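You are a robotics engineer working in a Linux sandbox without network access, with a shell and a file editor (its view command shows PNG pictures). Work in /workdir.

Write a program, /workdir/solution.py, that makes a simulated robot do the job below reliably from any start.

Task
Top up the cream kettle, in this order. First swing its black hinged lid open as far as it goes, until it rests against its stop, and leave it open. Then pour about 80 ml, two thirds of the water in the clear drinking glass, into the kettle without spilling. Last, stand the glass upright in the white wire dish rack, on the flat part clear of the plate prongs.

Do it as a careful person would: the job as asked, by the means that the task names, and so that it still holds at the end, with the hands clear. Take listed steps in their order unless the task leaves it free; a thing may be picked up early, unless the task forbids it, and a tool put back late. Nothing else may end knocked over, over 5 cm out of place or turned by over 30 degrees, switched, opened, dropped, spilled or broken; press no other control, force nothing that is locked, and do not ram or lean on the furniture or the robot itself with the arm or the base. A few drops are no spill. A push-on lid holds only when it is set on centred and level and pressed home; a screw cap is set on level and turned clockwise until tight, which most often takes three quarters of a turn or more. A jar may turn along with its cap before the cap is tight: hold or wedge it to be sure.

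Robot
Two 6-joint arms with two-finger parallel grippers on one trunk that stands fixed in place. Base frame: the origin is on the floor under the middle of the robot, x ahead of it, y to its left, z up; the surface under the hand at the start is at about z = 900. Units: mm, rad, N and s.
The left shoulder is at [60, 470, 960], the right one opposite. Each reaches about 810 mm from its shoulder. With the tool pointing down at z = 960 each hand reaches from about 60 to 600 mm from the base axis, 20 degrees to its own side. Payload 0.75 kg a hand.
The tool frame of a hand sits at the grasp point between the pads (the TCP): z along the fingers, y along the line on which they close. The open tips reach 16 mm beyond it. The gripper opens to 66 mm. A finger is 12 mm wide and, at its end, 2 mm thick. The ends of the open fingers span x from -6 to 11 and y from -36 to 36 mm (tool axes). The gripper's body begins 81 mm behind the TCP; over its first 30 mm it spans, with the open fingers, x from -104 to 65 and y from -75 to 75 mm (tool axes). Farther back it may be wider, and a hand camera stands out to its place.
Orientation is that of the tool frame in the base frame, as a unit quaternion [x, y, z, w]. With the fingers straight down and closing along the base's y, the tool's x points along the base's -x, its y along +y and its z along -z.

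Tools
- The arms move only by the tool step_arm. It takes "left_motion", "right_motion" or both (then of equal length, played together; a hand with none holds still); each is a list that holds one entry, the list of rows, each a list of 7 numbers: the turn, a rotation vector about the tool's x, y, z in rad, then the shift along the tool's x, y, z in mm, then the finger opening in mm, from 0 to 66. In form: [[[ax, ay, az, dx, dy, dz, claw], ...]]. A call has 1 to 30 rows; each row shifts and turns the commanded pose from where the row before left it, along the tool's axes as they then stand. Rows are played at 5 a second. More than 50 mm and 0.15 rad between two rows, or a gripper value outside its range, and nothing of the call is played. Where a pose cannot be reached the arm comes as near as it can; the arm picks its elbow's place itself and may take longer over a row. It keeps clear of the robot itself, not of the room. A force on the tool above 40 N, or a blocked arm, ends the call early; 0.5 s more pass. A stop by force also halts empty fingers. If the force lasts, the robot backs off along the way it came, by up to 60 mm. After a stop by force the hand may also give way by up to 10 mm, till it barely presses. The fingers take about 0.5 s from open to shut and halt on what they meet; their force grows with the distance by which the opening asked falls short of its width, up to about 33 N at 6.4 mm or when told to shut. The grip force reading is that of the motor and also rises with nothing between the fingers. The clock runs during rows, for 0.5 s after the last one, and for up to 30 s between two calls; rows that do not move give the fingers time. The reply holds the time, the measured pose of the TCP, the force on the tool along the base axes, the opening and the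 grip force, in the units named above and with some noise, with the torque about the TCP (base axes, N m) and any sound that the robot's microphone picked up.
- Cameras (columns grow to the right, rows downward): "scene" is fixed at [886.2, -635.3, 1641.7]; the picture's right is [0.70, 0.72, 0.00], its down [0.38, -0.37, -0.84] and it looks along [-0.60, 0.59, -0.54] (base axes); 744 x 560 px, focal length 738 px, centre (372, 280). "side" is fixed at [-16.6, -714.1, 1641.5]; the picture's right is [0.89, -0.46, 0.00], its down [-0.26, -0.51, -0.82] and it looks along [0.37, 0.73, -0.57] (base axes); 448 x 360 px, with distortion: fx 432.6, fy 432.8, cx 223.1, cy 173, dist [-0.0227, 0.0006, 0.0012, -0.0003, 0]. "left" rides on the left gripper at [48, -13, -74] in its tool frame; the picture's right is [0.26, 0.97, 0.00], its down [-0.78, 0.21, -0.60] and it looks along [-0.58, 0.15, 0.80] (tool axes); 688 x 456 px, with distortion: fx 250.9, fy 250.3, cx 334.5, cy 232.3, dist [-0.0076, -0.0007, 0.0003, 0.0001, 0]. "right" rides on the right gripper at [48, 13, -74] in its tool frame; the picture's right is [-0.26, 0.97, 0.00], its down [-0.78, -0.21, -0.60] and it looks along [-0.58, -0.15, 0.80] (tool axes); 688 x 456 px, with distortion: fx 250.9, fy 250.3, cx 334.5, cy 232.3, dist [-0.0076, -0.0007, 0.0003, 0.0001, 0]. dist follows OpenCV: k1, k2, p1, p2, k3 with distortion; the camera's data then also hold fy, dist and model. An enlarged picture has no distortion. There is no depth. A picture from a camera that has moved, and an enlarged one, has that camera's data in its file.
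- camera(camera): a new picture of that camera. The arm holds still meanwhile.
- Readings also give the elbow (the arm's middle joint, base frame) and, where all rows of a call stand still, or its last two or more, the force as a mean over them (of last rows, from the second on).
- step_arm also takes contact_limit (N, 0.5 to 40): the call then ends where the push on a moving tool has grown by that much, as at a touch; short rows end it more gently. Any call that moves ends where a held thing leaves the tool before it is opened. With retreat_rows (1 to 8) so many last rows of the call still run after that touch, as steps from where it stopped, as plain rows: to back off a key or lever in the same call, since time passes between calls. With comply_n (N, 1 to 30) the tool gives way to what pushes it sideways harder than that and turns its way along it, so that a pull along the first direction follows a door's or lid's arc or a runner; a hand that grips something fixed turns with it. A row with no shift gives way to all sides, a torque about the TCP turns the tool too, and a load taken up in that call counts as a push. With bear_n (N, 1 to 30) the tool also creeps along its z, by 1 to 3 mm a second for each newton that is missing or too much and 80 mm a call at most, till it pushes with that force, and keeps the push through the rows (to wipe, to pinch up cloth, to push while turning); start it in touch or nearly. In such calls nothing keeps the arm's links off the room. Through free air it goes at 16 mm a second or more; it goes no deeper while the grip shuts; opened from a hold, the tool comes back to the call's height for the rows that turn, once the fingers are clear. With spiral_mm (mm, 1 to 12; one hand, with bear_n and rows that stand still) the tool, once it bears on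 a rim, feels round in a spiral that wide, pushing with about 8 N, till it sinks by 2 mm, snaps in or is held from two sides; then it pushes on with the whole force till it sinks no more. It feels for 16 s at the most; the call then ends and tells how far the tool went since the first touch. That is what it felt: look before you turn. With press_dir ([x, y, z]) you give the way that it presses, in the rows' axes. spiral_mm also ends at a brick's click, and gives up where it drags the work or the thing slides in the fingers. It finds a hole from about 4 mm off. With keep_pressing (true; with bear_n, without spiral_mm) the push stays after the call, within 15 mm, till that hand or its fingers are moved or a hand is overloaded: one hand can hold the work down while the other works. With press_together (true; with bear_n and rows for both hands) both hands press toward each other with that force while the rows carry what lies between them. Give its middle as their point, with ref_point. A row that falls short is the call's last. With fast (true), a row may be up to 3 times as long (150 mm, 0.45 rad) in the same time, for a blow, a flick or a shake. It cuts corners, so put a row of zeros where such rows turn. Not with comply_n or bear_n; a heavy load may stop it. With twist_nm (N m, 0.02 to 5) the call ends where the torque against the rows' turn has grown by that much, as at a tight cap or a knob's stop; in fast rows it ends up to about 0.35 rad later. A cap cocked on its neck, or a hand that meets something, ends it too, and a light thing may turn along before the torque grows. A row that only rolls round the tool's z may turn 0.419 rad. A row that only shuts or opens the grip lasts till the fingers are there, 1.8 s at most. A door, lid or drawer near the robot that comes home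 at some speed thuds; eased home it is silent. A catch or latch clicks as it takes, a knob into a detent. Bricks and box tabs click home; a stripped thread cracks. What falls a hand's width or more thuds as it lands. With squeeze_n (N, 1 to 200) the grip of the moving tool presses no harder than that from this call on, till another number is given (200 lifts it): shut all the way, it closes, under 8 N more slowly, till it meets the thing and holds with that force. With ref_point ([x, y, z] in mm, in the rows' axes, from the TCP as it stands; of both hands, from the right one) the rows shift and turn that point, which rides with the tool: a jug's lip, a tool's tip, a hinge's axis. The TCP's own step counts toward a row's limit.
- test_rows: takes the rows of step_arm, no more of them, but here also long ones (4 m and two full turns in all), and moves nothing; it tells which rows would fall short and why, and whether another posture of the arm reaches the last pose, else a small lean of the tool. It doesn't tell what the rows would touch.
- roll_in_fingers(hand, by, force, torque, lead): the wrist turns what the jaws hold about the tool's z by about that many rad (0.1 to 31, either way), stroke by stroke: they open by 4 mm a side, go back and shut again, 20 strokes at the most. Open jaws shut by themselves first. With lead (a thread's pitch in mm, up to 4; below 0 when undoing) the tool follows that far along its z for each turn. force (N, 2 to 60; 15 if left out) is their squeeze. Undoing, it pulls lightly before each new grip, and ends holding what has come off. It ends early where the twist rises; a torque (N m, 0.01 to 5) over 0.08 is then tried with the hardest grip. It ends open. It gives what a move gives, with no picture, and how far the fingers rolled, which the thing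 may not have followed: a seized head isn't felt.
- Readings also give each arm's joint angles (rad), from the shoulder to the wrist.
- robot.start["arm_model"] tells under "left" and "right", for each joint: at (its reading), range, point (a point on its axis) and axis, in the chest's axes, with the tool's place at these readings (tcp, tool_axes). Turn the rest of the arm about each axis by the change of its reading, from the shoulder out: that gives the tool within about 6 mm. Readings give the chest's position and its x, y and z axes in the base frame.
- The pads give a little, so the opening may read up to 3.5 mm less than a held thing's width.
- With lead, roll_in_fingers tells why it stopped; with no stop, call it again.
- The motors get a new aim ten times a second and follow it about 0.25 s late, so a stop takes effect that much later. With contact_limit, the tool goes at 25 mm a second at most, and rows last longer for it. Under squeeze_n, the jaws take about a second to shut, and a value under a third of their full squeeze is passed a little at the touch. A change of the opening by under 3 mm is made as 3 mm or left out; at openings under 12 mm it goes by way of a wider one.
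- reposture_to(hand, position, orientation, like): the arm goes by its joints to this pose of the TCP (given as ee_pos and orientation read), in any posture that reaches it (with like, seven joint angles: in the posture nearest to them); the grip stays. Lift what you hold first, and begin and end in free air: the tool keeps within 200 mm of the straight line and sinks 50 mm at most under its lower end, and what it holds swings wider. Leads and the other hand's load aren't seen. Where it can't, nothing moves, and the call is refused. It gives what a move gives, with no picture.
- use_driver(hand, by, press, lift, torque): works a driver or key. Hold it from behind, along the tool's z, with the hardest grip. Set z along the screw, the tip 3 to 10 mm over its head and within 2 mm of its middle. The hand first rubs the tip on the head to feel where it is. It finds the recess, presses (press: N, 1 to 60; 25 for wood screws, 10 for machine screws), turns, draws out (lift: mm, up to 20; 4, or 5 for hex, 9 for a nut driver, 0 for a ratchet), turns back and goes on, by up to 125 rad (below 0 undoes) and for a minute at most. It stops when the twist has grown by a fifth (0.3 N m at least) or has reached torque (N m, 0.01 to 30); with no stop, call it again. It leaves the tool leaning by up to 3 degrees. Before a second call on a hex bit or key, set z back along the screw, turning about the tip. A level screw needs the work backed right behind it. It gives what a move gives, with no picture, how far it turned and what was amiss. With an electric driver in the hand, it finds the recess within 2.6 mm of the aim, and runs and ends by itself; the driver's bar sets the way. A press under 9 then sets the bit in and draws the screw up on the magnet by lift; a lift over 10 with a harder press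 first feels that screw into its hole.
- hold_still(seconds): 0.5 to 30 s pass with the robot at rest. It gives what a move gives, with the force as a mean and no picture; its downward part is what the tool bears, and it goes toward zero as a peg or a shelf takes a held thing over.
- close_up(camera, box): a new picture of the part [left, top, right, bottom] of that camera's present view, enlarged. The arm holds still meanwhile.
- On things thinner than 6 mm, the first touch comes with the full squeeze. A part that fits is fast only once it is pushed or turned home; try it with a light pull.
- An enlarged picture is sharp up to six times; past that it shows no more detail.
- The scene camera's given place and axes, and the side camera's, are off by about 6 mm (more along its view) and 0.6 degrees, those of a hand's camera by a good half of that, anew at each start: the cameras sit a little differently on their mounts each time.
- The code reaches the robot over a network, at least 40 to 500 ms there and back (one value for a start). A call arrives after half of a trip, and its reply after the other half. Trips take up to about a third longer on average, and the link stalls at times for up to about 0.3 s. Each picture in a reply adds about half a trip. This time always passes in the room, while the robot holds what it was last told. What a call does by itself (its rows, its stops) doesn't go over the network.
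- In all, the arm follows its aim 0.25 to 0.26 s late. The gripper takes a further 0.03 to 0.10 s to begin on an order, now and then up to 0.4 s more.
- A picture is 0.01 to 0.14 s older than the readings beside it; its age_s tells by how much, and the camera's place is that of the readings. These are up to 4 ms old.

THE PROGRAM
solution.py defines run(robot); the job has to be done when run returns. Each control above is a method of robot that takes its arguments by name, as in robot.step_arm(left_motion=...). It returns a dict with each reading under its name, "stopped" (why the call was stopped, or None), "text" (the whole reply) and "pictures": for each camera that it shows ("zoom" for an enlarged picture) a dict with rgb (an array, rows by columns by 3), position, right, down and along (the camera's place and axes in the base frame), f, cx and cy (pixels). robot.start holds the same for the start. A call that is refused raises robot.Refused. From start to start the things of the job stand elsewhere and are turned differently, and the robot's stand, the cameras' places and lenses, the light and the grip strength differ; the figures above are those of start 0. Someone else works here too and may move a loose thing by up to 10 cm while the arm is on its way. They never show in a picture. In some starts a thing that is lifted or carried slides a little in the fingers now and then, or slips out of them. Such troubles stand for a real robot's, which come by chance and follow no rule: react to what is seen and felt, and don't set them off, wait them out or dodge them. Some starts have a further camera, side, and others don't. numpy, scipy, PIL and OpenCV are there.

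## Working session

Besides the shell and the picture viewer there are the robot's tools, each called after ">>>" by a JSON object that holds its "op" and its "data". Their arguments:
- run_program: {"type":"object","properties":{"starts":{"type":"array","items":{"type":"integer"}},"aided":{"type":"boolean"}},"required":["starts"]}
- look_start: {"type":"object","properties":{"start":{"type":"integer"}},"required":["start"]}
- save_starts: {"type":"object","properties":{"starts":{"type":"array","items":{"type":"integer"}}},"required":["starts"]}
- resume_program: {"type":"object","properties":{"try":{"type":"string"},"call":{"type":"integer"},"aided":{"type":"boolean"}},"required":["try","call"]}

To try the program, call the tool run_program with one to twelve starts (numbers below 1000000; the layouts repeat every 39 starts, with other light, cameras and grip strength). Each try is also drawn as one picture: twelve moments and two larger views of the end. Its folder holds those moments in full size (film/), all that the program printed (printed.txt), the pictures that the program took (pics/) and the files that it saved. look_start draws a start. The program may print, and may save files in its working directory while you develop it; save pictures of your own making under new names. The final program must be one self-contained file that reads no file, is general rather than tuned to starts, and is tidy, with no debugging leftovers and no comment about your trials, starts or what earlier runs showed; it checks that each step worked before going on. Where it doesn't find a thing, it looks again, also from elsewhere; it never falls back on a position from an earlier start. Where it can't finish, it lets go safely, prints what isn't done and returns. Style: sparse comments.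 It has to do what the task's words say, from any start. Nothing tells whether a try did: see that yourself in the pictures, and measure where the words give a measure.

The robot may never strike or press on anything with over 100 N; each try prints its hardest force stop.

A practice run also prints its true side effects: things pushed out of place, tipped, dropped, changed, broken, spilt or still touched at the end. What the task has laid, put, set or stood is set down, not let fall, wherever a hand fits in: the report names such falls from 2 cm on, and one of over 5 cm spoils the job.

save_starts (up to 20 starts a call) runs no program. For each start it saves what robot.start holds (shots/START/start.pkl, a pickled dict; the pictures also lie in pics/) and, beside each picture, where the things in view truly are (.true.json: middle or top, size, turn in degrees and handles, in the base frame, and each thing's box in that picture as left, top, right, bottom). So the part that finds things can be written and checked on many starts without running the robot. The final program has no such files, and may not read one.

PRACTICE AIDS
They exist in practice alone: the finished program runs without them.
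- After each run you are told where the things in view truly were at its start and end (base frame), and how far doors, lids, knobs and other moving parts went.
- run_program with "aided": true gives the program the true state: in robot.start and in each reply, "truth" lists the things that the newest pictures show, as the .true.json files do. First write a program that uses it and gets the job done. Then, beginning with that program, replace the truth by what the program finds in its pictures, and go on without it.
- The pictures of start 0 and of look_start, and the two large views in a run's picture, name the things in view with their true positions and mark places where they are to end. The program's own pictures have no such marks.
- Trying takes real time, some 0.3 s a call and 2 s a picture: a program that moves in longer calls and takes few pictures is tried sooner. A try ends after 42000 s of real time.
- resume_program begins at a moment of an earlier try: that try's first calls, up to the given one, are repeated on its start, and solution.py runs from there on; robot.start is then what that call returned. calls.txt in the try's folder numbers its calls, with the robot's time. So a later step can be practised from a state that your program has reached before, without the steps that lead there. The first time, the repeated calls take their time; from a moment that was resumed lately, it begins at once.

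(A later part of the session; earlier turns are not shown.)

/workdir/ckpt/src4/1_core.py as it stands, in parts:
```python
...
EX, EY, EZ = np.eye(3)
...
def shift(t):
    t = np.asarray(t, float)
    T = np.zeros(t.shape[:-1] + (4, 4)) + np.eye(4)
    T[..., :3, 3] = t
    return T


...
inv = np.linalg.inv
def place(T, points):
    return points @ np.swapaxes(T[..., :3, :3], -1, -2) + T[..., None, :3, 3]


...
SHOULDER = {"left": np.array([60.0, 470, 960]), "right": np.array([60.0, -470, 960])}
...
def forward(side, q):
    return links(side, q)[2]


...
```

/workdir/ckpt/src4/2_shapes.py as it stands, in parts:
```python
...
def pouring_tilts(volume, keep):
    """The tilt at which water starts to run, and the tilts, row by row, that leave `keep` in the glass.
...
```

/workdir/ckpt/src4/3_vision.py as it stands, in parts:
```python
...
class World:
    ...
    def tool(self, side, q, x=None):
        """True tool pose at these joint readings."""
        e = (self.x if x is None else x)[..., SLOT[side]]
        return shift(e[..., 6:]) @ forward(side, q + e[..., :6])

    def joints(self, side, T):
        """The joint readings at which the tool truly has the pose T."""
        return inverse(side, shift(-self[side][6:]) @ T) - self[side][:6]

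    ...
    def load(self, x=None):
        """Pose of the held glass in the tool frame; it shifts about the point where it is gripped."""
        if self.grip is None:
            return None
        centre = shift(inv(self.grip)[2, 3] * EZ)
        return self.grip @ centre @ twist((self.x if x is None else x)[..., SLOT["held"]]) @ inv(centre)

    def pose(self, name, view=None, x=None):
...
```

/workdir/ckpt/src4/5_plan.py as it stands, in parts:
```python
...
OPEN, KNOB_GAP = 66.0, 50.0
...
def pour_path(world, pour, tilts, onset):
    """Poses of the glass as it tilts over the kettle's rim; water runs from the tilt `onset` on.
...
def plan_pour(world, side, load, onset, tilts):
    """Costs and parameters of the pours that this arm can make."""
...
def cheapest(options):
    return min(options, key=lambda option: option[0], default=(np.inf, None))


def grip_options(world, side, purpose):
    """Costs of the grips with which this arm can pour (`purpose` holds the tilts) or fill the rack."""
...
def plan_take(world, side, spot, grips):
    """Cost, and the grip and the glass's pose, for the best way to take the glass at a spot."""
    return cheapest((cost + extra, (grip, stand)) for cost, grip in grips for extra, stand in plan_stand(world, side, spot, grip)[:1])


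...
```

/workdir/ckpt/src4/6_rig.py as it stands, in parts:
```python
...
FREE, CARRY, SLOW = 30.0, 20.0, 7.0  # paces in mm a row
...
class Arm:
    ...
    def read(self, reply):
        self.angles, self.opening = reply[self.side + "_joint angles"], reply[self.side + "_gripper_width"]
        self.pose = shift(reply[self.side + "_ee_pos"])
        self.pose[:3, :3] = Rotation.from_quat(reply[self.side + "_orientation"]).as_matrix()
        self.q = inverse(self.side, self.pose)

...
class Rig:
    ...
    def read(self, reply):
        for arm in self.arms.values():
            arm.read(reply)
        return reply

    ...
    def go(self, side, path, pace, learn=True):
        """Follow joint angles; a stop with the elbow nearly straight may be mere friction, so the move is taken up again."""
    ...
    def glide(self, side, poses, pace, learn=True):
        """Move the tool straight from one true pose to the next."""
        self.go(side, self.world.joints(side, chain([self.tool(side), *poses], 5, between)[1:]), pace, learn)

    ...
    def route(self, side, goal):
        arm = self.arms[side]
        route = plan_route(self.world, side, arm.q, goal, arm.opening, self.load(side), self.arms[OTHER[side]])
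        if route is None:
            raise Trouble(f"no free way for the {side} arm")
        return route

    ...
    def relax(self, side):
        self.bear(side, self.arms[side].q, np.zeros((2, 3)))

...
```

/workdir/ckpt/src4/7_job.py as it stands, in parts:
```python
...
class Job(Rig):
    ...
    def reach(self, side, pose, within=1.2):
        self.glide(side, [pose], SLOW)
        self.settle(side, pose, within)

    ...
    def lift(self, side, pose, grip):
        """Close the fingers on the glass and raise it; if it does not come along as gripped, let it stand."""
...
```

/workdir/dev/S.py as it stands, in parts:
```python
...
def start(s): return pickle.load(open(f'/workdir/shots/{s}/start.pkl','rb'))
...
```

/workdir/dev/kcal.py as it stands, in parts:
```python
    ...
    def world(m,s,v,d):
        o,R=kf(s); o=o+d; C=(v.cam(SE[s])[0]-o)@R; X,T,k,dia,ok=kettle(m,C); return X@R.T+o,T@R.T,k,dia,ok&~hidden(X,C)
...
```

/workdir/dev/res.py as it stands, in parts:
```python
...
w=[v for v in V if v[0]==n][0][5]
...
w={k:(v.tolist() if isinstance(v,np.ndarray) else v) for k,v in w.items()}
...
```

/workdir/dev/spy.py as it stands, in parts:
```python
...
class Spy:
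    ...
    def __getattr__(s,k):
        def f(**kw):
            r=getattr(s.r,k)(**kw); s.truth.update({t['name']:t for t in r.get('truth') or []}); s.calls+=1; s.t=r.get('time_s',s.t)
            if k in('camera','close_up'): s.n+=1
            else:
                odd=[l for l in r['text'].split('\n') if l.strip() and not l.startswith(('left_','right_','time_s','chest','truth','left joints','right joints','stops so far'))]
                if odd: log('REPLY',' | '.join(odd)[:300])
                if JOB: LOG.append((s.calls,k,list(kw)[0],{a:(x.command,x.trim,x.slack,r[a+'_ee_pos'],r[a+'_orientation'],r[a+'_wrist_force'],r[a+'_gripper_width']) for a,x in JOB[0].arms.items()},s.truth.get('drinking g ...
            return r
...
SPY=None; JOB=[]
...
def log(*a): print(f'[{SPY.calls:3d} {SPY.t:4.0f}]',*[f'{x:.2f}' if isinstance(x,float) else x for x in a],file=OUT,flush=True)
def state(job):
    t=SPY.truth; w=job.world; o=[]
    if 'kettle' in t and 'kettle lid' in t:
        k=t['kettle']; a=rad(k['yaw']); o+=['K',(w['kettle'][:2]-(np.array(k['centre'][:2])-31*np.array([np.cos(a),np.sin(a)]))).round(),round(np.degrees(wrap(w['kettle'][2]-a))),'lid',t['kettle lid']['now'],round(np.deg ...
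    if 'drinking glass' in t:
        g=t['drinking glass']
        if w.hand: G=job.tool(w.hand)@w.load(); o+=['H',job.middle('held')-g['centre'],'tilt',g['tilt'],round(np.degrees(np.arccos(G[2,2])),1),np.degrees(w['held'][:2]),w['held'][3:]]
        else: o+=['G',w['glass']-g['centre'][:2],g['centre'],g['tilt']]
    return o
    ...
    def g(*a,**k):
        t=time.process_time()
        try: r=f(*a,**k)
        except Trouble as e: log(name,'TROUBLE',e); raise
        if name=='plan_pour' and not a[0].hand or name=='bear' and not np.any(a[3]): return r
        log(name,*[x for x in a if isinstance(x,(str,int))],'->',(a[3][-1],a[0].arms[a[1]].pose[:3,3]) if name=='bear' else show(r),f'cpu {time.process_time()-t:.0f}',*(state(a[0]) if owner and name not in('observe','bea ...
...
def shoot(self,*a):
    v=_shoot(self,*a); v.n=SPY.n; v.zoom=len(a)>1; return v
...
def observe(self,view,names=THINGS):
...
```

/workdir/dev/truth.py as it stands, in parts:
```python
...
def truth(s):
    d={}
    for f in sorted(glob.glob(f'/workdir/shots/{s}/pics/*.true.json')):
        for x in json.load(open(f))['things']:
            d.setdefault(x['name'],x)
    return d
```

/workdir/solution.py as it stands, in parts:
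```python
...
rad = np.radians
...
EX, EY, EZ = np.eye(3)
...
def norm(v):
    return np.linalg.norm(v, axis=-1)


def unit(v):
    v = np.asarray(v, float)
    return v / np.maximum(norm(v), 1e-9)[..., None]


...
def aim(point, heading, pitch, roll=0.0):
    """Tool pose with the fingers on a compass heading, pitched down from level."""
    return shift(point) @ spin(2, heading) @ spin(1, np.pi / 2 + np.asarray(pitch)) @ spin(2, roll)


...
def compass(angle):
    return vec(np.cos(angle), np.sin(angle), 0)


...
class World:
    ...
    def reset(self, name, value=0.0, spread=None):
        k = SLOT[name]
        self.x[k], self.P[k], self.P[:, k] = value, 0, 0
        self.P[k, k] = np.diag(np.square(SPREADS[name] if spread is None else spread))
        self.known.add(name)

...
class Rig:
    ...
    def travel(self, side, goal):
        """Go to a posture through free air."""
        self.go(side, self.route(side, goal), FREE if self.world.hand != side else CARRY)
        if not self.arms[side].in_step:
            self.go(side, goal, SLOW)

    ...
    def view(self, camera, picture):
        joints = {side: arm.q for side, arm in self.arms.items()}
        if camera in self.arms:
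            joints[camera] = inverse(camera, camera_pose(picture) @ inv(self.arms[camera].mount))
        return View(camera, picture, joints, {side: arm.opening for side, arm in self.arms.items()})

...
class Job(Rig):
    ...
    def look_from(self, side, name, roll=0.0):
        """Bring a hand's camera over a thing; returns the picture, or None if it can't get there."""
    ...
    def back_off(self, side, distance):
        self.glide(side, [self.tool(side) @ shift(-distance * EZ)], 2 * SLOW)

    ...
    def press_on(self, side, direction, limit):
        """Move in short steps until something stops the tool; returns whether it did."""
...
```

```bash
cd /workdir/dev; python - <<'E'
s=open('spy.py').read()
s=s.replace("if odd: log('REPLY',' | '.join(odd)[:300])","if odd: log('REPLY',' | '.join(odd)[:300])\n                s.ff={a:r.get(a+'_finger_force') for a in SHOULDER}")
s=s.replace("if 'kettle' in t and 'kettle lid' in t:","if w.hand or any(20<a.opening<62 for a in job.arms.values()): o+=['F',*SPY.ff.values()]\n    if 'kettle' in t and 'kettle lid' in t:")
open('spy.py','w').write(s)
E
cat > x7.py <<'E'
def experiment(job):
    side='right'; w=job.world; spot=w.pose('glass')[:3,3]; motion=pouring_tilts(122,42)
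    grip,stand=plan_take(w,side,spot,grip_options(w,side,motion))[1]; pose=stand@grip
    def rel():
        job.shoot('scene'); g=SPY.truth['drinking glass']; T=job.tool(side)
        return place(inv(T),np.array([g['centre']]))[0], g['centre'], g['tilt'], g['yaw'], job.arms[side].opening, SPY.ff[side]
    job.arms[side].claw=OPEN
    job.reach(side,pose,2)
    log('lifted',job.lift(side,pose,grip),*rel())
    pour=cheapest(plan_pour(job.world,side,job.world.load(),*motion))[1]
    goal=pour_path(job.world,pour,np.array([0.]),motion[0])[0]
    way=job.route(side,job.world.joints(side,goal@inv(job.world.load())))
    log('way',forward(side,way[:12:2])[:,:3,3])
    try:
        if STEPWISE:
            for k in range(1,14):
                job.go(side,way[k],SLOW); log('step',k,*rel())
        else: job.go(side,way[:12],CARRY); log('up',*rel())
    except Trouble as e: log('TROUBLE',e,*rel())
E
python res.py 021_start31 51 x7.py STEPWISE=1
```

```text
call 134
```

>>> {"op": "resume_program", "data": {"try": "021_start31", "call": 134, "aided": true}}

```text
start 31: the program ran to its end; ended at 257 s after 14 calls; force stops 1, the hardest at 40 N; side effects: spare glass tipped; spilled 67 ml or g; spilled 42 ml, which were soaked up; something was spilt; picture: runs/022_start31/film.png
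truly, at the start (base frame, mm): kettle lid middle [392.0, -101.0, 1099.0], turned to -0.0 degrees (shut 0.0, open 82.0); drinking glass middle [431.0, 127.0, 956.0], turned -41.0 degrees; kettle middle [384.0, -74.0, 998.0], turned 108.0 degrees; rack top [645.0, 260.0, 928.0], turned -90.0 degrees; sponge middle [500.0, 555.0, 916.0]; dishwasher tablet middle [617.0, -482.0, 911.0], turned -86.0 degrees; mug middle [615.0, -375.0, 947.0], turned -130.0 degrees; steel scourer middle [613.0, 556.0, 915.0]; dishwasher tablet middle [620.0, -520.0, 911.0], turned -83.0 degrees; tablet dish middle [620.0, -520.0, 917.0], turned -86.0 degrees; dishwasher tablet middle [623.0, -558.0, 911.0], turned -80.0 degrees; dishwasher program dial middle [305.0, 290.0, 777.0], turned to 0.0 degrees (shut 0.0, open 240.0)
truly, at the end (base frame, mm): kettle lid middle [370.0, -49.0, 1156.0], turned to 81.9 degrees (shut 0.0, open 82.0); drinking glass middle [370.0, 159.0, 930.0], turned -49.0 degrees; kettle middle [377.0, -70.0, 998.0], turned 107.0 degrees; rack top [645.0, 260.0, 928.0], turned -90.0 degrees; kettle switch middle [462.0, -18.0, 922.0], turned to 0.0 degrees (shut 0.0, open 14.0); dishwasher start button middle [314.0, 10.0, 771.0], slid to -0.0 (shut 0.0, open 2.0); sponge middle [500.0, 555.0, 916.0]; dishwasher program dial middle [305.0, 290.0, 777.0], turned to 0.0 degrees (shut 0.0, open 240.0); steel scourer middle [613.0, 556.0, 915.0]; dish brush middle [685.0, 5.0, 920.0], turned 2.0 degrees
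truly, parts that move: kettle lid turns from 0 (shut) to 82 (open) degrees: -0 at the start, -0 to 82 on the way, 81.9 at the end; dishwasher program dial turns from 0 (shut) to 240 (open) degrees: 0 at the start, 0 to 0 on the way, 0 at the end; kettle switch turns from 0 (shut) to 14 (open) degrees: -0 at the start, -0 to -0 on the way, 0 at the end; dishwasher start button slides from 0 (shut) to 2 (open) mm: -0 at the start, -0 to -0 on the way, -0 at the end; top kitchen unit drawer slides from 0 (shut) to 460 (open) mm: 0 at the start, 0 to 0 on the way, 0 at the end; dishwasher power button slides from 0 (shut) to 2 (open) mm: -0 at the start, -0 to -0 on the way, -0 at the end
```

```bash
cd /workdir; cut -c1-250 runs/022_start31/log.txt
```

```text
[  1  235] grip_options right -> [9, 9, 9, 12] cpu 1
[  2  236] resync right -> None cpu 0
[  5  242] grip right -> 57.60 cpu 0 F 0.10 23.30 K [ 1. -2.] 0 lid 81.90 81 G [-2.1 -1.1] [342.0, 138.0, 956.0] 0
[  9  245] check_hold right -> 3.05 cpu 6 F 0.00 22.70 K [ 0. -2.] 0 lid 81.90 81 H [ 0.2 -0.4 -1.6] tilt 0 0.40 [ 0.1 -0.7] [ 1.5 -0.1 -2.7]
[  9  245] lift right -> True cpu 6 F 0.00 22.70 K [ 0. -2.] 0 lid 81.90 81 H [ 0.2 -0.4 -1.6] tilt 0 0.40 [ 0.1 -0.7] [ 1.5 -0.1 -2.7]
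[ 10  245] lifted True [-0.5  0.3 -1.5] [340.0, 138.0, 993.0] 1 -47.00 57.60 22.70
[ 10  245] plan_pour right -> [(8, 45, 8)] cpu 0
[ 10  245] way [[ 354.7  128.7  991.8]
 [ 326.1   97.4 1057.1]
 [ 298.5   65.6 1122.2]
 [ 272.1   33.2 1187.3]
 [ 247.     0.4 1252.5]
 [ 234.9  -16.2 1285.3]]
[ 12  254] step 1 [ 3.6  0.8 -0.3] [326.0, 122.0, 1022.0] 1 -47.00 57.60 23.20
[ 13  257] REPLY heard: thud | stopped in row 9 (right hand): the held thing left the tool; the commanded pose is now the measured one
[ 14  257] TROUBLE the right arm was stopped (stopped in row 9 (right hand): the held thing left the tool; the commanded pose is now the measured one) [101.5  14.7 116.6] [370.0, 159.0, 930.0] 85 -49.00 0.00 18.00
[ 14  257] cpu 7.71
```

```bash
cd /workdir/dev; cat > x7.py <<'E'
def experiment(job):
    side='right'; w=job.world; spot=w.pose('glass')[:3,3]; motion=pouring_tilts(122,42)
    grip,stand=plan_take(w,side,spot,grip_options(w,side,motion))[1]; pose=stand@grip
    def rel():
        job.shoot('scene'); g=SPY.truth['drinking glass']; T=job.tool(side)
        return place(inv(T),np.array([g['centre']]))[0], g['centre'], g['tilt'], g['yaw'], job.arms[side].opening, SPY.ff[side], SPY.truth['kettle']['centre']
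    job.arms[side].claw=OPEN
    job.reach(side,pose,2)
    job.relax(side); job.grip(side,0.0); job.arms[side].payload=.25
    log('shut',*rel())
    try:
        for z in np.r_[35,50:170:10]:
            job.glide(side,[shift(z*EZ+max(z-35,0)*np.array(D))@pose],SLOW); log('step',int(z),*rel())
    except Trouble as e: log('TROUBLE',e,*rel())
E
python res.py 021_start31 51 x7.py "D=[0,0,0]"
```

```text
call 134
```

>>> {"op": "resume_program", "data": {"try": "021_start31", "call": 134, "aided": true}}

```text
start 31: the program ran to its end; ended at 269 s after 36 calls; force stops 0; side effects: spare glass is still touched; picture: runs/023_start31/film.png
truly, at the start (base frame, mm): kettle lid middle [392.0, -101.0, 1099.0], turned to -0.0 degrees (shut 0.0, open 82.0); drinking glass middle [431.0, 127.0, 956.0], turned -41.0 degrees; kettle middle [384.0, -74.0, 998.0], turned 108.0 degrees; rack top [645.0, 260.0, 928.0], turned -90.0 degrees; sponge middle [500.0, 555.0, 916.0]; dishwasher tablet middle [617.0, -482.0, 911.0], turned -86.0 degrees; mug middle [615.0, -375.0, 947.0], turned -130.0 degrees; steel scourer middle [613.0, 556.0, 915.0]; dishwasher tablet middle [620.0, -520.0, 911.0], turned -83.0 degrees; tablet dish middle [620.0, -520.0, 917.0], turned -86.0 degrees; dishwasher tablet middle [623.0, -558.0, 911.0], turned -80.0 degrees; dishwasher program dial middle [305.0, 290.0, 777.0], turned to 0.0 degrees (shut 0.0, open 240.0)
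truly, at the end (base frame, mm): kettle lid middle [370.0, -49.0, 1156.0], turned to 81.9 degrees (shut 0.0, open 82.0); drinking glass middle [341.0, 141.0, 1116.0], turned -47.0 degrees; kettle middle [377.0, -70.0, 998.0], turned 107.0 degrees; rack top [645.0, 260.0, 928.0], turned -90.0 degrees; kettle switch middle [462.0, -18.0, 922.0], turned to 0.0 degrees (shut 0.0, open 14.0); sponge middle [500.0, 555.0, 916.0]; dishwasher start button middle [314.0, 10.0, 771.0], slid to -0.0 (shut 0.0, open 2.0); dishwasher program dial middle [305.0, 290.0, 777.0], turned to 0.0 degrees (shut 0.0, open 240.0); steel scourer middle [613.0, 556.0, 915.0]; dish brush middle [685.0, 5.0, 920.0], turned 2.0 degrees; dish rack middle [728.0, 260.0, 966.0], turned -90.0 degrees
truly, parts that move: kettle lid turns from 0 (shut) to 82 (open) degrees: -0 at the start, -0 to 81.9 on the way, 81.9 at the end; dishwasher program dial turns from 0 (shut) to 240 (open) degrees: 0 at the start, 0 to 0 on the way, 0 at the end; kettle switch turns from 0 (shut) to 14 (open) degrees: 0 at the start, 0 to 0 on the way, 0 at the end; dishwasher start button slides from 0 (shut) to 2 (open) mm: -0 at the start, -0 to -0 on the way, -0 at the end
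```

```bash
cd /workdir; cut -c1-250 runs/023_start31/log.txt
```

```text
[  1  235] grip_options right -> [9, 9, 9, 12] cpu 1
[  2  236] resync right -> None cpu 0
[  7  244]   settle right 4 [-0.  -0.  -0.1 -0.4 -0.2  0.4] [ 0.1 -0.1  0.2 -0.4  0.   0.4] [1.  1.  0.9 1.5 1.1 1.4]
[  9  247] grip right -> 57.60 cpu 0 F 0.00 22.80 K [ 1. -2.] 0 lid 81.90 81 G [-1.1 -1.1] [341.0, 138.0, 956.0] 0
[ 10  247] shut [ 1.7  0.3 -0.1] [341.0, 138.0, 956.0] 0 -47.00 57.60 22.80 [377.0, -70.0, 998.0]
[ 12  250] step 35 [1.4 1.4 0.2] [341.0, 139.0, 992.0] 1 -47.00 57.60 22.90 [377.0, -70.0, 998.0]
[ 14  251] step 50 [1.5 1.1 0.5] [341.0, 139.0, 1006.0] 0 -47.00 57.60 22.80 [377.0, -70.0, 998.0]
[ 16  253] step 60 [ 1.5  0.5 -0. ] [341.0, 140.0, 1015.0] 0 -47.00 57.60 23.20 [377.0, -70.0, 998.0]
[ 18  255] step 70 [1.4 1.6 0.3] [341.0, 140.0, 1027.0] 0 -47.00 57.60 22.80 [377.0, -70.0, 998.0]
[ 20  256] step 80 [1.4 1.4 0.5] [341.0, 139.0, 1037.0] 1 -47.00 57.60 23.10 [377.0, -70.0, 998.0]
[ 22  258] step 90 [ 1.4  1.1 -0.2] [341.0, 139.0, 1047.0] 0 -47.00 57.60 22.70 [377.0, -70.0, 998.0]
[ 24  259] step 100 [1.2 1.8 0.1] [341.0, 140.0, 1056.0] 0 -47.00 57.60 23.50 [377.0, -70.0, 998.0]
[ 26  261] step 110 [1.8 1.9 0.1] [341.0, 139.0, 1068.0] 0 -47.00 57.60 22.90 [377.0, -70.0, 998.0]
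[ 28  262] step 120 [0.9 1.6 0.7] [343.0, 139.0, 1078.0] 1 -48.00 57.60 23.40 [377.0, -70.0, 998.0]
[ 30  264] step 130 [1.7 1.3 0.5] [342.0, 139.0, 1086.0] 0 -47.00 57.60 22.70 [377.0, -70.0, 998.0]
[ 32  266] step 140 [1.6 2.1 0.4] [342.0, 140.0, 1101.0] 1 -47.00 57.60 22.40 [377.0, -70.0, 998.0]
[ 34  267] step 150 [1.7 1.3 0. ] [342.0, 139.0, 1103.0] 0 -47.00 57.60 23.20 [377.0, -70.0, 998.0]
[ 36  269] step 160 [0.9 1.4 0.2] [341.0, 141.0, 1116.0] 1 -47.00 57.60 23.00 [377.0, -70.0, 998.0]
[ 36  269] cpu 1.35
```

```bash
cd /workdir/dev; python res.py 021_start31 51 x7.py "D=[-0.45,-0.5,0]"
```

```text
call 134
```

>>> {"op": "resume_program", "data": {"try": "021_start31", "call": 134, "aided": true}}

```text
start 31: the program ran to its end; ended at 268 s after 34 calls; force stops 0; side effects: spare glass is still touched; picture: runs/024_start31/film.png
truly, at the start (base frame, mm): kettle lid middle [392.0, -101.0, 1099.0], turned to -0.0 degrees (shut 0.0, open 82.0); drinking glass middle [431.0, 127.0, 956.0], turned -41.0 degrees; kettle middle [384.0, -74.0, 998.0], turned 108.0 degrees; rack top [645.0, 260.0, 928.0], turned -90.0 degrees; sponge middle [500.0, 555.0, 916.0]; dishwasher tablet middle [617.0, -482.0, 911.0], turned -86.0 degrees; mug middle [615.0, -375.0, 947.0], turned -130.0 degrees; steel scourer middle [613.0, 556.0, 915.0]; dishwasher tablet middle [620.0, -520.0, 911.0], turned -83.0 degrees; tablet dish middle [620.0, -520.0, 917.0], turned -86.0 degrees; dishwasher tablet middle [623.0, -558.0, 911.0], turned -80.0 degrees; dishwasher program dial middle [305.0, 290.0, 777.0], turned to 0.0 degrees (shut 0.0, open 240.0)
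truly, at the end (base frame, mm): kettle lid middle [370.0, -49.0, 1156.0], turned to 81.9 degrees (shut 0.0, open 82.0); drinking glass middle [285.0, 77.0, 1111.0], turned -47.0 degrees; kettle middle [377.0, -70.0, 998.0], turned 107.0 degrees; rack top [645.0, 260.0, 928.0], turned -90.0 degrees; kettle switch middle [462.0, -18.0, 922.0], turned to 0.0 degrees (shut 0.0, open 14.0); sponge middle [500.0, 555.0, 916.0]; dishwasher start button middle [314.0, 10.0, 771.0], slid to -0.0 (shut 0.0, open 2.0); dishwasher program dial middle [305.0, 290.0, 777.0], turned to 0.0 degrees (shut 0.0, open 240.0); steel scourer middle [613.0, 556.0, 915.0]
truly, parts that move: kettle lid turns from 0 (shut) to 82 (open) degrees: -0 at the start, -0 to 81.9 on the way, 81.9 at the end; dishwasher program dial turns from 0 (shut) to 240 (open) degrees: 0 at the start, 0 to 0 on the way, 0 at the end; kettle switch turns from 0 (shut) to 14 (open) degrees: 0 at the start, 0 to 0 on the way, 0 at the end; dishwasher start button slides from 0 (shut) to 2 (open) mm: -0 at the start, -0 to -0 on the way, -0 at the end
```

```bash
cd /workdir; cut -c1-250 runs/024_start31/log.txt
```

```text
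[  1  235] grip_options right -> [9, 9, 9, 12] cpu 1
[  2  236] resync right -> None cpu 0
[  7  244] grip right -> 57.60 cpu 0 F 0.10 22.90 K [ 1. -2.] 0 lid 81.90 81 G [-2.1 -1.1] [342.0, 138.0, 956.0] 0
[  8  244] shut [2.7 0.8 0.5] [342.0, 138.0, 956.0] 0 -47.00 57.60 22.90 [377.0, -70.0, 998.0]
[ 10  247] step 35 [ 2.5  0.7 -0.7] [340.0, 136.0, 983.0] 1 -48.00 57.60 23.20 [377.0, -70.0, 998.0]
[ 12  249] step 50 [6.5 0.7 0.3] [333.0, 130.0, 1000.0] 3 -47.00 57.60 22.70 [377.0, -70.0, 998.0]
[ 14  251] step 60 [5.9 0.9 0.3] [328.0, 126.0, 1011.0] 3 -47.00 57.60 22.90 [377.0, -70.0, 998.0]
[ 16  253] step 70 [6.2 1.4 0.6] [324.0, 122.0, 1022.0] 3 -47.00 57.60 22.60 [377.0, -70.0, 998.0]
[ 18  254] step 80 [5.7 1.2 0.8] [321.0, 117.0, 1032.0] 3 -47.00 57.60 23.40 [377.0, -70.0, 998.0]
[ 20  256] step 90 [5.6 0.7 0.4] [317.0, 111.0, 1043.0] 3 -47.00 57.60 23.00 [377.0, -70.0, 998.0]
[ 22  258] step 100 [6.8 1.  0.5] [310.0, 106.0, 1051.0] 3 -47.00 57.60 23.20 [377.0, -70.0, 998.0]
[ 24  259] step 110 [5.7 1.5 0.6] [306.0, 101.0, 1063.0] 3 -47.00 57.60 23.50 [377.0, -70.0, 998.0]
[ 26  261] step 120 [6.1 1.5 0.5] [303.0, 96.0, 1072.0] 3 -47.00 57.60 22.80 [377.0, -70.0, 998.0]
[ 28  263] step 130 [6.9 2.  0.6] [297.0, 91.0, 1082.0] 3 -47.00 57.60 23.30 [377.0, -70.0, 998.0]
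[ 30  264] step 140 [6.  1.6 0.6] [293.0, 87.0, 1092.0] 3 -47.00 57.60 22.50 [377.0, -70.0, 998.0]
[ 32  266] step 150 [6.7 1.8 0.5] [288.0, 81.0, 1102.0] 3 -47.00 57.60 22.70 [377.0, -70.0, 998.0]
[ 34  268] step 160 [5.7 1.7 0.6] [285.0, 77.0, 1111.0] 3 -47.00 57.60 22.70 [377.0, -70.0, 998.0]
[ 34  268] cpu 1.27
```

```bash
cd /workdir/dev
cat > x8.py <<'E'

def _run(robot):
    job=Job(robot); w=job.world; side='left'; t=SPY.truth; arm=job.arms[side]
    a=rad(t['kettle']['yaw']); w.reset('kettle',np.r_[np.array(t['kettle']['centre'][:2])-31*compass(a)[:2],a],[1,1,.01]); w.reset('lid',0.)
    w.reset('rack',[t['mug']['centre'][0]+113,t['mug']['centre'][1]+635,0],[1,1,.002])
    job.observe(job.view(side,robot.start['pictures'][side]),['fingers'])
    def rel():
        job.shoot('scene'); g=SPY.truth['drinking glass']; T=job.tool(side)
        return np.r_[place(inv(T),np.array([g['centre']]))[0],g['tilt'],g['centre'][2]-956]
    for k in range(CYCLES):
        try:
            job.shoot('scene'); g=np.array(t['drinking glass']['centre'])
            if t['drinking glass']['tilt']>20: break
            job.world.reset('glass',g[:2],[.7,.7]); spot=np.r_[g[:2],900]
            grip=aim(H*EZ,0,rad(PITCH))@shift(DEPTH*EZ)
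            plan=plan_take(job.world,side,spot,[(0,grip)])[1]
            if plan is None: log('NOPLAN'); break
            pose=plan[1]@grip; arm.claw=OPEN
            if k==0:
                job.observe(job.look_from(side,'glass')); job.travel(side,job.world.joints(side,pose@shift(-100*EZ)))
                job.observe(job.shoot(side)); job.reach(side,pose@shift(-50*EZ))
            job.observe(job.shoot(side))
            job.reach(side,pose,2); job.relax(side); job.grip(side,0.0); arm.payload=.25
            r0=rel(); log('CYCLE',k,r0,arm.opening,SPY.ff[side])
            away=unit([-.5,1,0]) if g[0]>340 else EY
            for name,way,pace in (('lift',[35*EZ],SLOW),('up',[190*EZ+60*away],CARRY),('round',[230*EZ+150*away,190*EZ],CARRY),('down',[60*EZ],CARRY)):
                job.glide(side,[shift(p)@pose for p in way],pace); r=rel(); log('  MOVE',name,r-r0,arm.opening,'EVENT'*bool(norm((r-r0)[:4])>4.5)); r0=r
            job.glide(side,[shift((60-r[4]+8)*EZ)@pose],SLOW); job.press_on(side,-EZ,30)
        except Trouble as e: log('TROUBLE',str(e)[:70],rel())
        arm.payload=0; job.relax(side); job.grip(side,OPEN); job.back_off(side,50)
E
mk(){ cat ../src/*.py spy.py x8.py > ../solution.py; echo "$1" >> ../solution.py; }; mk "PITCH,H,DEPTH,CYCLES=25,58,3,3"
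```

```text
(no output)
```

>>> {"op": "run_program", "data": {"starts": [31,23,17,20,10,36], "aided": true}}

```text
start 31: the program ran to its end; ended at 121 s after 74 calls; force stops 0; side effects: kettle lid was not taken as far as it goes; picture: runs/025_start31/film.png
truly, at the start (base frame, mm): kettle lid middle [392.0, -101.0, 1099.0], turned to -0.0 degrees (shut 0.0, open 82.0); drinking glass middle [431.0, 127.0, 956.0], turned -41.0 degrees; kettle middle [384.0, -74.0, 998.0], turned 108.0 degrees; rack top [645.0, 260.0, 928.0], turned -90.0 degrees; sponge middle [500.0, 555.0, 916.0]; dishwasher tablet middle [617.0, -482.0, 911.0], turned -86.0 degrees; mug middle [615.0, -375.0, 947.0], turned -130.0 degrees; steel scourer middle [613.0, 556.0, 915.0]; dishwasher tablet middle [620.0, -520.0, 911.0], turned -83.0 degrees; tablet dish middle [620.0, -520.0, 917.0], turned -86.0 degrees; dishwasher tablet middle [623.0, -558.0, 911.0], turned -80.0 degrees; dishwasher program dial middle [305.0, 290.0, 777.0], turned to 0.0 degrees (shut 0.0, open 240.0)
truly, at the end (base frame, mm): kettle lid middle [392.0, -101.0, 1099.0], turned to -0.0 degrees (shut 0.0, open 82.0); drinking glass middle [432.0, 123.0, 956.0], turned -39.0 degrees; kettle middle [384.0, -74.0, 998.0], turned 108.0 degrees; rack top [645.0, 260.0, 928.0], turned -90.0 degrees; kettle switch middle [469.0, -22.0, 922.0], turned to -0.0 degrees (shut 0.0, open 14.0); dishwasher program dial middle [305.0, 290.0, 777.0], turned to 0.0 degrees (shut 0.0, open 240.0); dishwasher start button middle [314.0, 10.0, 771.0], slid to -0.0 (shut 0.0, open 2.0); dish rack middle [728.0, 260.0, 966.0], turned -90.0 degrees; drip tray middle [728.0, 260.0, 906.0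], turned -90.0 degrees; dish brush middle [685.0, 5.0, 920.0], turned 2.0 degrees; dishwasher tablet middle [617.0, -482.0, 911.0], turned -86.0 degrees; sponge middle [500.0, 555.0, 916.0]; mug middle [615.0, -375.0, 947.0], turned -130.0 degrees; dishwasher tablet middle [620.0, -520.0, 911.0], turned -83.0 degrees; tablet dish middle [620.0, -520.0, 917.0], turned -86.0 degrees; dishwasher tablet middle [623.0, -558.0, 911.0], turned -80.0 degrees
truly, parts that move: kettle lid turns from 0 (shut) to 82 (open) degrees: -0 at the start, -0 to -0 on the way, -0 at the end; dishwasher program dial turns from 0 (shut) to 240 (open) degrees: 0 at the start, 0 to 0 on the way, 0 at the end; kettle switch turns from 0 (shut) to 14 (open) degrees: -0 at the start, -0 to -0 on the way, -0 at the end; dishwasher start button slides from 0 (shut) to 2 (open) mm: -0 at the start, -0 to -0 on the way, -0 at the end

start 23: the program ran to its end; ended at 124 s after 72 calls; force stops 0; side effects: kettle lid was not taken as far as it goes; picture: runs/025_start23/film.png
truly, at the start (base frame, mm): kettle lid middle [344.0, -122.0, 1099.0], turned to -0.0 degrees (shut 0.0, open 82.0); drinking glass middle [442.0, 344.0, 956.0], turned 59.0 degrees; kettle middle [334.0, -96.0, 998.0], turned 112.0 degrees; rack top [595.0, 260.0, 928.0], turned -90.0 degrees; sponge middle [450.0, 555.0, 916.0]; dishwasher tablet middle [567.0, -482.0, 911.0], turned -86.0 degrees; mug middle [565.0, -375.0, 947.0], turned -130.0 degrees; steel scourer middle [563.0, 556.0, 915.0]; dishwasher tablet middle [570.0, -520.0, 911.0], turned -83.0 degrees; tablet dish middle [570.0, -520.0, 917.0], turned -86.0 degrees; dishwasher tablet middle [573.0, -558.0, 911.0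], turned -80.0 degrees; washing-up liquid middle [665.0, 555.0, 1012.0], turned -15.0 degrees; dishwasher program dial middle [255.0, 290.0, 777.0], turned to 0.0 degrees (shut 0.0, open 240.0)
truly, at the end (base frame, mm): kettle lid middle [344.0, -122.0, 1099.0], turned to -0.0 degrees (shut 0.0, open 82.0); drinking glass middle [449.0, 348.0, 956.0], turned 70.0 degrees; kettle middle [334.0, -96.0, 998.0], turned 112.0 degrees; rack top [595.0, 260.0, 928.0], turned -90.0 degrees; sponge middle [450.0, 555.0, 916.0]; dish rack middle [678.0, 260.0, 966.0], turned -90.0 degrees; drip tray middle [678.0, 260.0, 906.0], turned -90.0 degrees; dishwasher program dial middle [255.0, 290.0, 777.0], turned to 0.0 degrees (shut 0.0, open 240.0); steel scourer middle [563.0, 556.0, 915.0]; washing-up liquid middle [665.0, 555.0, 1012.0], turned -15.0 degrees; kettle switch middle [414.0, -37.0, 922.0], turned to -0.0 degrees (shut 0.0, open 14.0); dishwasher tablet middle [567.0, -482.0, 911.0], turned -86.0 degrees; mug middle [565.0, -375.0, 947.0], turned -130.0 degrees; dishwasher tablet middle [570.0, -520.0, 911.0], turned -83.0 degrees; tablet dish middle [570.0, -520.0, 917.0], turned -86.0 degrees; dishwasher tablet middle [573.0, -558.0, 911.0], turned -80.0 degrees
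truly, parts that move: kettle lid turns from 0 (shut) to 82 (open) degrees: -0 at the start, -0 to -0 on the way, -0 at the end; dishwasher program dial turns from 0 (shut) to 240 (open) degrees: 0 at the start, 0 to 0 on the way, 0 at the end; kettle switch turns from 0 (shut) to 14 (open) degrees: -0 at the start, -0 to -0 on the way, -0 at the end

start 17: the program crashed; ended at 0 s after 0 calls; force stops 0; side effects: kettle lid was not taken as far as it goes; picture: runs/025_start17/film.png
truly, at the start (base frame, mm): kettle lid middle [425.0, -27.0, 1099.0], turned to -0.0 degrees (shut 0.0, open 82.0); drinking glass middle [418.0, 168.0, 956.0], turned -1.0 degrees; kettle middle [428.0, -55.0, 998.0], turned -83.0 degrees; rack top [695.0, 310.0, 928.0], turned -90.0 degrees; sponge middle [550.0, 605.0, 916.0]; dishwasher power button middle [364.0, 400.0, 771.0], slid to -0.0 (shut 0.0, open 2.0); dishwasher program dial middle [355.0, 340.0, 777.0], turned to 0.0 degrees (shut 0.0, open 240.0); dishwasher tablet middle [667.0, -432.0, 911.0], turned -86.0 degrees; dishwasher tablet middle [670.0, -470.0, 911.0], turned -83.0 degrees; tablet dish middle [670.0, -470.0, 917.0], turned -86.0 degrees; kettle switch middle [335.0, -91.0, 922.0], turned to -0.0 degrees (shut 0.0, open 14.0); dishwasher tablet middle [673.0, -508.0, 911.0], turned -80.0 degrees
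truly, at the end (base frame, mm): kettle lid middle [425.0, -27.0, 1099.0], turned to -0.0 degrees (shut 0.0, open 82.0); drinking glass middle [418.0, 168.0, 956.0], turned -1.0 degrees; kettle middle [428.0, -55.0, 998.0], turned -83.0 degrees; rack top [695.0, 310.0, 928.0], turned -90.0 degrees; sponge middle [550.0, 605.0, 916.0]; dishwasher power button middle [364.0, 400.0, 771.0], slid to -0.0 (shut 0.0, open 2.0); dishwasher program dial middle [355.0, 340.0, 777.0], turned to 0.0 degrees (shut 0.0, open 240.0); dishwasher tablet middle [667.0, -432.0, 911.0], turned -86.0 degrees; dishwasher tablet middle [670.0, -470.0, 911.0], turned -83.0 degrees; tablet dish middle [670.0, -470.0, 917.0], turned -86.0 degrees; kettle switch middle [335.0, -91.0, 922.0], turned to -0.0 degrees (shut 0.0, open 14.0); dishwasher tablet middle [673.0, -508.0, 911.0], turned -80.0 degrees
truly, parts that move: kettle lid turns from 0 (shut) to 82 (open) degrees: -0 at the start, -0 to -0 on the way, -0 at the end; dishwasher power button slides from 0 (shut) to 2 (open) mm: -0 at the start, -0 to -0 on the way, -0 at the end; dishwasher program dial turns from 0 (shut) to 240 (open) degrees: 0 at the start, 0 to 0 on the way, 0 at the end; kettle switch turns from 0 (shut) to 14 (open) degrees: -0 at the start, -0 to -0 on the way, -0 at the end
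Traceback (most recent call last):
  File "solution.py", line 1951, in run
    try: _run(SPY)
         ~~~~^^^^^
  File "solution.py", line 1957, in _run
    w.reset('rack',[t['mug']['centre'][0]+113,t['mug']['centre'][1]+635,0],[1,1,.002])
                    ~^^^^^^^
KeyError: 'mug'

start 20: the program ran to its end; ended at 131 s after 73 calls; force stops 0; side effects: kettle lid was not taken as far as it goes; picture: runs/025_start20/film.png
truly, at the start (base frame, mm): kettle lid middle [422.0, -42.0, 1099.0], turned to -0.0 degrees (shut 0.0, open 82.0); drinking glass middle [430.0, 232.0, 956.0], turned 111.0 degrees; kettle middle [425.0, -70.0, 998.0], turned -83.0 degrees; rack top [645.0, 260.0, 928.0], turned -90.0 degrees; sponge middle [500.0, 555.0, 916.0]; dishwasher tablet middle [617.0, -482.0, 911.0], turned -86.0 degrees; mug middle [615.0, -375.0, 947.0], turned -130.0 degrees; steel scourer middle [613.0, 556.0, 915.0]; dishwasher tablet middle [620.0, -520.0, 911.0], turned -83.0 degrees; tablet dish middle [620.0, -520.0, 917.0], turned -86.0 degrees; dishwasher tablet middle [623.0, -558.0, 911.0], turned -80.0 degrees; dishwasher program dial middle [305.0, 290.0, 777.0], turned to 0.0 degrees (shut 0.0, open 240.0); kettle switch middle [331.0, -105.0, 922.0], turned to -0.0 degrees (shut 0.0, open 14.0)
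truly, at the end (base frame, mm): kettle lid middle [422.0, -42.0, 1099.0], turned to -0.0 degrees (shut 0.0, open 82.0); drinking glass middle [433.0, 227.0, 956.0], turned 107.0 degrees; kettle middle [425.0, -70.0, 998.0], turned -83.0 degrees; rack top [645.0, 260.0, 928.0], turned -90.0 degrees; kettle switch middle [331.0, -105.0, 922.0], turned to -0.0 degrees (shut 0.0, open 14.0); dish rack middle [728.0, 260.0, 966.0], turned -90.0 degrees; drip tray middle [728.0, 260.0, 906.0], turned -90.0 degrees; sponge middle [500.0, 555.0, 916.0]; dish brush middle [685.0, 5.0, 920.0], turned 2.0 degrees; dishwasher tablet middle [617.0, -482.0, 911.0], turned -86.0 degrees; mug middle [615.0, -375.0, 947.0], turned -130.0 degrees; dishwasher tablet middle [620.0, -520.0, 911.0], turned -83.0 degrees; tablet dish middle [620.0, -520.0, 917.0], turned -86.0 degrees; dishwasher tablet middle [623.0, -558.0, 911.0], turned -80.0 degrees; steel scourer middle [613.0, 556.0, 915.0]
truly, parts that move: kettle lid turns from 0 (shut) to 82 (open) degrees: -0 at the start, -0 to -0 on the way, -0 at the end; dishwasher program dial turns from 0 (shut) to 240 (open) degrees: 0 at the start, 0 to 0 on the way, 0 at the end; kettle switch turns from 0 (shut) to 14 (open) degrees: -0 at the start, -0 to -0 on the way, -0 at the end

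start 10: the program ran to its end; ended at 114 s after 66 calls; force stops 0; side effects: spilled 10 ml or g; kettle lid was not taken as far as it goes; something was spilt; picture: runs/025_start10/film.png
truly, at the start (base frame, mm): kettle lid middle [362.0, -89.0, 1099.0], turned to -0.0 degrees (shut 0.0, open 82.0); drinking glass middle [467.0, 189.0, 956.0], turned -91.0 degrees; kettle middle [366.0, -61.0, 998.0], turned 82.0 degrees; rack top [595.0, 310.0, 928.0], turned -90.0 degrees; sponge middle [450.0, 605.0, 916.0]; dishwasher tablet middle [567.0, -432.0, 911.0], turned -86.0 degrees; dishwasher tablet middle [570.0, -470.0, 911.0], turned -83.0 degrees; tablet dish middle [570.0, -470.0, 917.0], turned -86.0 degrees; dishwasher tablet middle [573.0, -508.0, 911.0], turned -80.0 degrees; mug middle [565.0, -325.0, 947.0], turned -130.0 degrees; steel scourer middle [563.0, 606.0, 915.0]; washing-up liquid middle [665.0, 605.0, 1012.0], turned -15.0 degrees; carrot end middle [615.0, -665.0, 914.0], turned -80.0 degrees; carrot end middle [595.0, -700.0, 918.0], turned 50.0 degrees; teaspoon middle [665.0, -510.0, 907.0], turned -82.0 degrees
truly, at the end (base frame, mm): kettle lid middle [362.0, -89.0, 1099.0], turned to -0.0 degrees (shut 0.0, open 82.0); drinking glass middle [477.0, 231.0, 956.0], turned -97.0 degrees; kettle middle [366.0, -61.0, 998.0], turned 82.0 degrees; rack top [595.0, 310.0, 928.0], turned -90.0 degrees; dish rack middle [678.0, 310.0, 967.0], turned -90.0 degrees; kettle switch middle [465.0, -50.0, 922.0], turned to -0.0 degrees (shut 0.0, open 14.0); drip tray middle [678.0, 310.0, 906.0], turned -90.0 degrees; dish brush middle [635.0, 55.0, 920.0], turned 2.0 degrees; dishwasher program dial middle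 [255.0, 340.0, 777.0], turned to 0.0 degrees (shut 0.0, open 240.0); dishwasher tablet middle [567.0, -432.0, 911.0], turned -86.0 degrees; dishwasher tablet middle [570.0, -470.0, 911.0], turned -83.0 degrees; tablet dish middle [570.0, -470.0, 917.0], turned -86.0 degrees; dishwasher tablet middle [573.0, -508.0, 911.0], turned -80.0 degrees; mug middle [565.0, -325.0, 947.0], turned -130.0 degrees; sponge middle [450.0, 605.0, 916.0]; dinner plate middle [642.0, -130.0, 912.0], turned -90.0 degrees
truly, parts that move: kettle lid turns from 0 (shut) to 82 (open) degrees: -0 at the start, -0 to -0 on the way, -0 at the end; kettle switch turns from 0 (shut) to 14 (open) degrees: -0 at the start, -0 to -0 on the way, -0 at the end; dishwasher program dial turns from 0 (shut) to 240 (open) degrees: 0 at the start, 0 to 0 on the way, 0 at the end

start 36: the program ran to its end; ended at 144 s after 74 calls; force stops 0; side effects: kettle lid was not taken as far as it goes; picture: runs/025_start36/film.png
truly, at the start (base frame, mm): kettle lid middle [337.0, -102.0, 1099.0], turned to -0.0 degrees (shut 0.0, open 82.0); drinking glass middle [407.0, 230.0, 956.0], turned -8.0 degrees; kettle middle [364.0, -111.0, 998.0], turned -18.0 degrees; rack top [595.0, 310.0, 928.0], turned -90.0 degrees; sponge middle [450.0, 605.0, 916.0]; kettle switch middle [357.0, -210.0, 922.0], turned to -0.0 degrees (shut 0.0, open 14.0); dishwasher tablet middle [567.0, -432.0, 911.0], turned -86.0 degrees; dishwasher tablet middle [570.0, -470.0, 911.0], turned -83.0 degrees; tablet dish middle [570.0, -470.0, 917.0], turned -86.0 degrees; dishwasher tablet middle [573.0, -508.0, 911.0], turned -80.0 degrees; mug middle [565.0, -325.0, 947.0], turned -130.0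 degrees; steel scourer middle [563.0, 606.0, 915.0]; dishwasher program dial middle [255.0, 340.0, 777.0], turned to 0.0 degrees (shut 0.0, open 240.0); washing-up liquid middle [665.0, 605.0, 1012.0], turned -15.0 degrees; carrot end middle [615.0, -665.0, 914.0], turned -80.0 degrees; carrot end middle [595.0, -700.0, 918.0], turned 50.0 degrees
truly, at the end (base frame, mm): kettle lid middle [337.0, -102.0, 1099.0], turned to -0.0 degrees (shut 0.0, open 82.0); drinking glass middle [408.0, 227.0, 956.0], turned -3.0 degrees; kettle middle [364.0, -111.0, 998.0], turned -18.0 degrees; rack top [595.0, 310.0, 928.0], turned -90.0 degrees; dishwasher program dial middle [255.0, 340.0, 777.0], turned to 0.0 degrees (shut 0.0, open 240.0); dish brush middle [635.0, 55.0, 920.0], turned 2.0 degrees; drip tray middle [678.0, 310.0, 906.0], turned -90.0 degrees; dish rack middle [678.0, 310.0, 966.0], turned -90.0 degrees; kettle switch middle [357.0, -210.0, 922.0], turned to -0.0 degrees (shut 0.0, open 14.0); dishwasher tablet middle [567.0, -432.0, 911.0], turned -86.0 degrees; dishwasher tablet middle [570.0, -470.0, 911.0], turned -83.0 degrees; tablet dish middle [570.0, -470.0, 917.0], turned -86.0 degrees; dishwasher tablet middle [573.0, -508.0, 911.0], turned -80.0 degrees; mug middle [565.0, -325.0, 947.0], turned -130.0 degrees; sponge middle [450.0, 605.0, 916.0]; dinner plate middle [642.0, -130.0, 912.0], turned -90.0 degrees
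truly, parts that move: kettle lid turns from 0 (shut) to 82 (open) degrees: -0 at the start, -0 to -0 on the way, -0 at the end; kettle switch turns from 0 (shut) to 14 (open) degrees: -0 at the start, -0 to -0 on the way, -0 at the end; dishwasher program dial turns from 0 (shut) to 240 (open) degrees: 0 at the start, 0 to 0 on the way, 0 at the end
```

```bash
cd /workdir/runs; for d in 025_*; do echo $d; grep "CYCLE\|EVENT\|TROUBLE\|NOPLAN" $d/log.txt | cut -c1-170; done
```

```text
025_start10
[ 14   26] CYCLE 0 [ 1.6 -0.4 -3.4  0.   0. ] 55.40 33.10
[ 36   61] CYCLE 1 [ 2.3  0.  -1.7  0.   0. ] 55.80 32.60
[ 40   67] TROUBLE the left arm was stopped (stopped in row 10 (left hand): the held thin [138.7  -9.3  88.7   0.    0. ]
[ 51   88] CYCLE 2 [ 1.3 -0.7 -4.3  1.   0. ] 55.10 33.00
[ 53   90]   MOVE lift [26.8 -0.4 13.8  2.   5. ] 55.80 EVENT
025_start17
025_start20
[ 14   28] CYCLE 0 [ 2.1 -0.9 -3.3  0.   0. ] 55.70 23.60
[ 36   65] CYCLE 1 [ 2.2 -1.2 -1.3  0.   0. ] 55.90 23.70
[ 57  101] CYCLE 2 [ 2.7 -0.4 -2.   0.   0. ] 55.80 24.60
025_start23
[ 13   24] CYCLE 0 [ 2.  -0.5 -2.5  0.   0. ] 56.60 23.40
[ 35   60] CYCLE 1 [ 2.  -0.5 -2.   0.   0. ] 56.60 22.80
[ 56   96] CYCLE 2 [ 2.3 -0.3 -1.7  0.   0. ] 56.20 23.10
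[ 58   99]   MOVE lift [28.7  0.1 18.9  1.   1. ] 57.80 EVENT
025_start31
[ 16   28] CYCLE 0 [ 2.8 -0.3 -3.6  0.   0. ] 54.70 23.10
[ 38   63] CYCLE 1 [ 3.1 -0.4 -3.   0.   0. ] 55.00 23.10
[ 59   95] CYCLE 2 [ 1.  -0.1 -2.6  1.   0. ] 55.00 22.70
[ 63  101]   MOVE up [  4.9  -0.8  -3.8   4.  155. ] 54.40 EVENT
[ 65  106]   MOVE round [ 2.1 -0.3 -1.2  4.  -5. ] 54.40 EVENT
025_start36
[ 15   31] CYCLE 0 [ 1.8 -0.6 -2.2  0.   0. ] 56.40 26.70
[ 37   72] CYCLE 1 [ 2.2 -0.5 -2.   0.   0. ] 56.40 26.80
[ 59  113] CYCLE 2 [ 2.3 -0.3 -1.4  0.   0. ] 56.10 26.70
```

```bash
cd /workdir/dev; python - <<'E'
s=open('x8.py').read()
s=s.replace("w.reset('rack',[t['mug']['centre'][0]+113,t['mug']['centre'][1]+635,0],[1,1,.002])","w.reset('rack',[t['sponge']['centre'][0]+228,t['sponge']['centre'][1]-295,0],[1,1,.002])")
s=s.replace("norm((r-r0)[:4])>4.5","norm(np.r_[(r-r0)[:3],(r-r0)[3]])>4")
open('x8.py','w').write(s)
E
mk(){ cat ../src/*.py spy.py x8.py > ../solution.py; echo "$1" >> ../solution.py; }; mk "PITCH,H,DEPTH,CYCLES=38,29,3,12"
```

```text
(no output)
```

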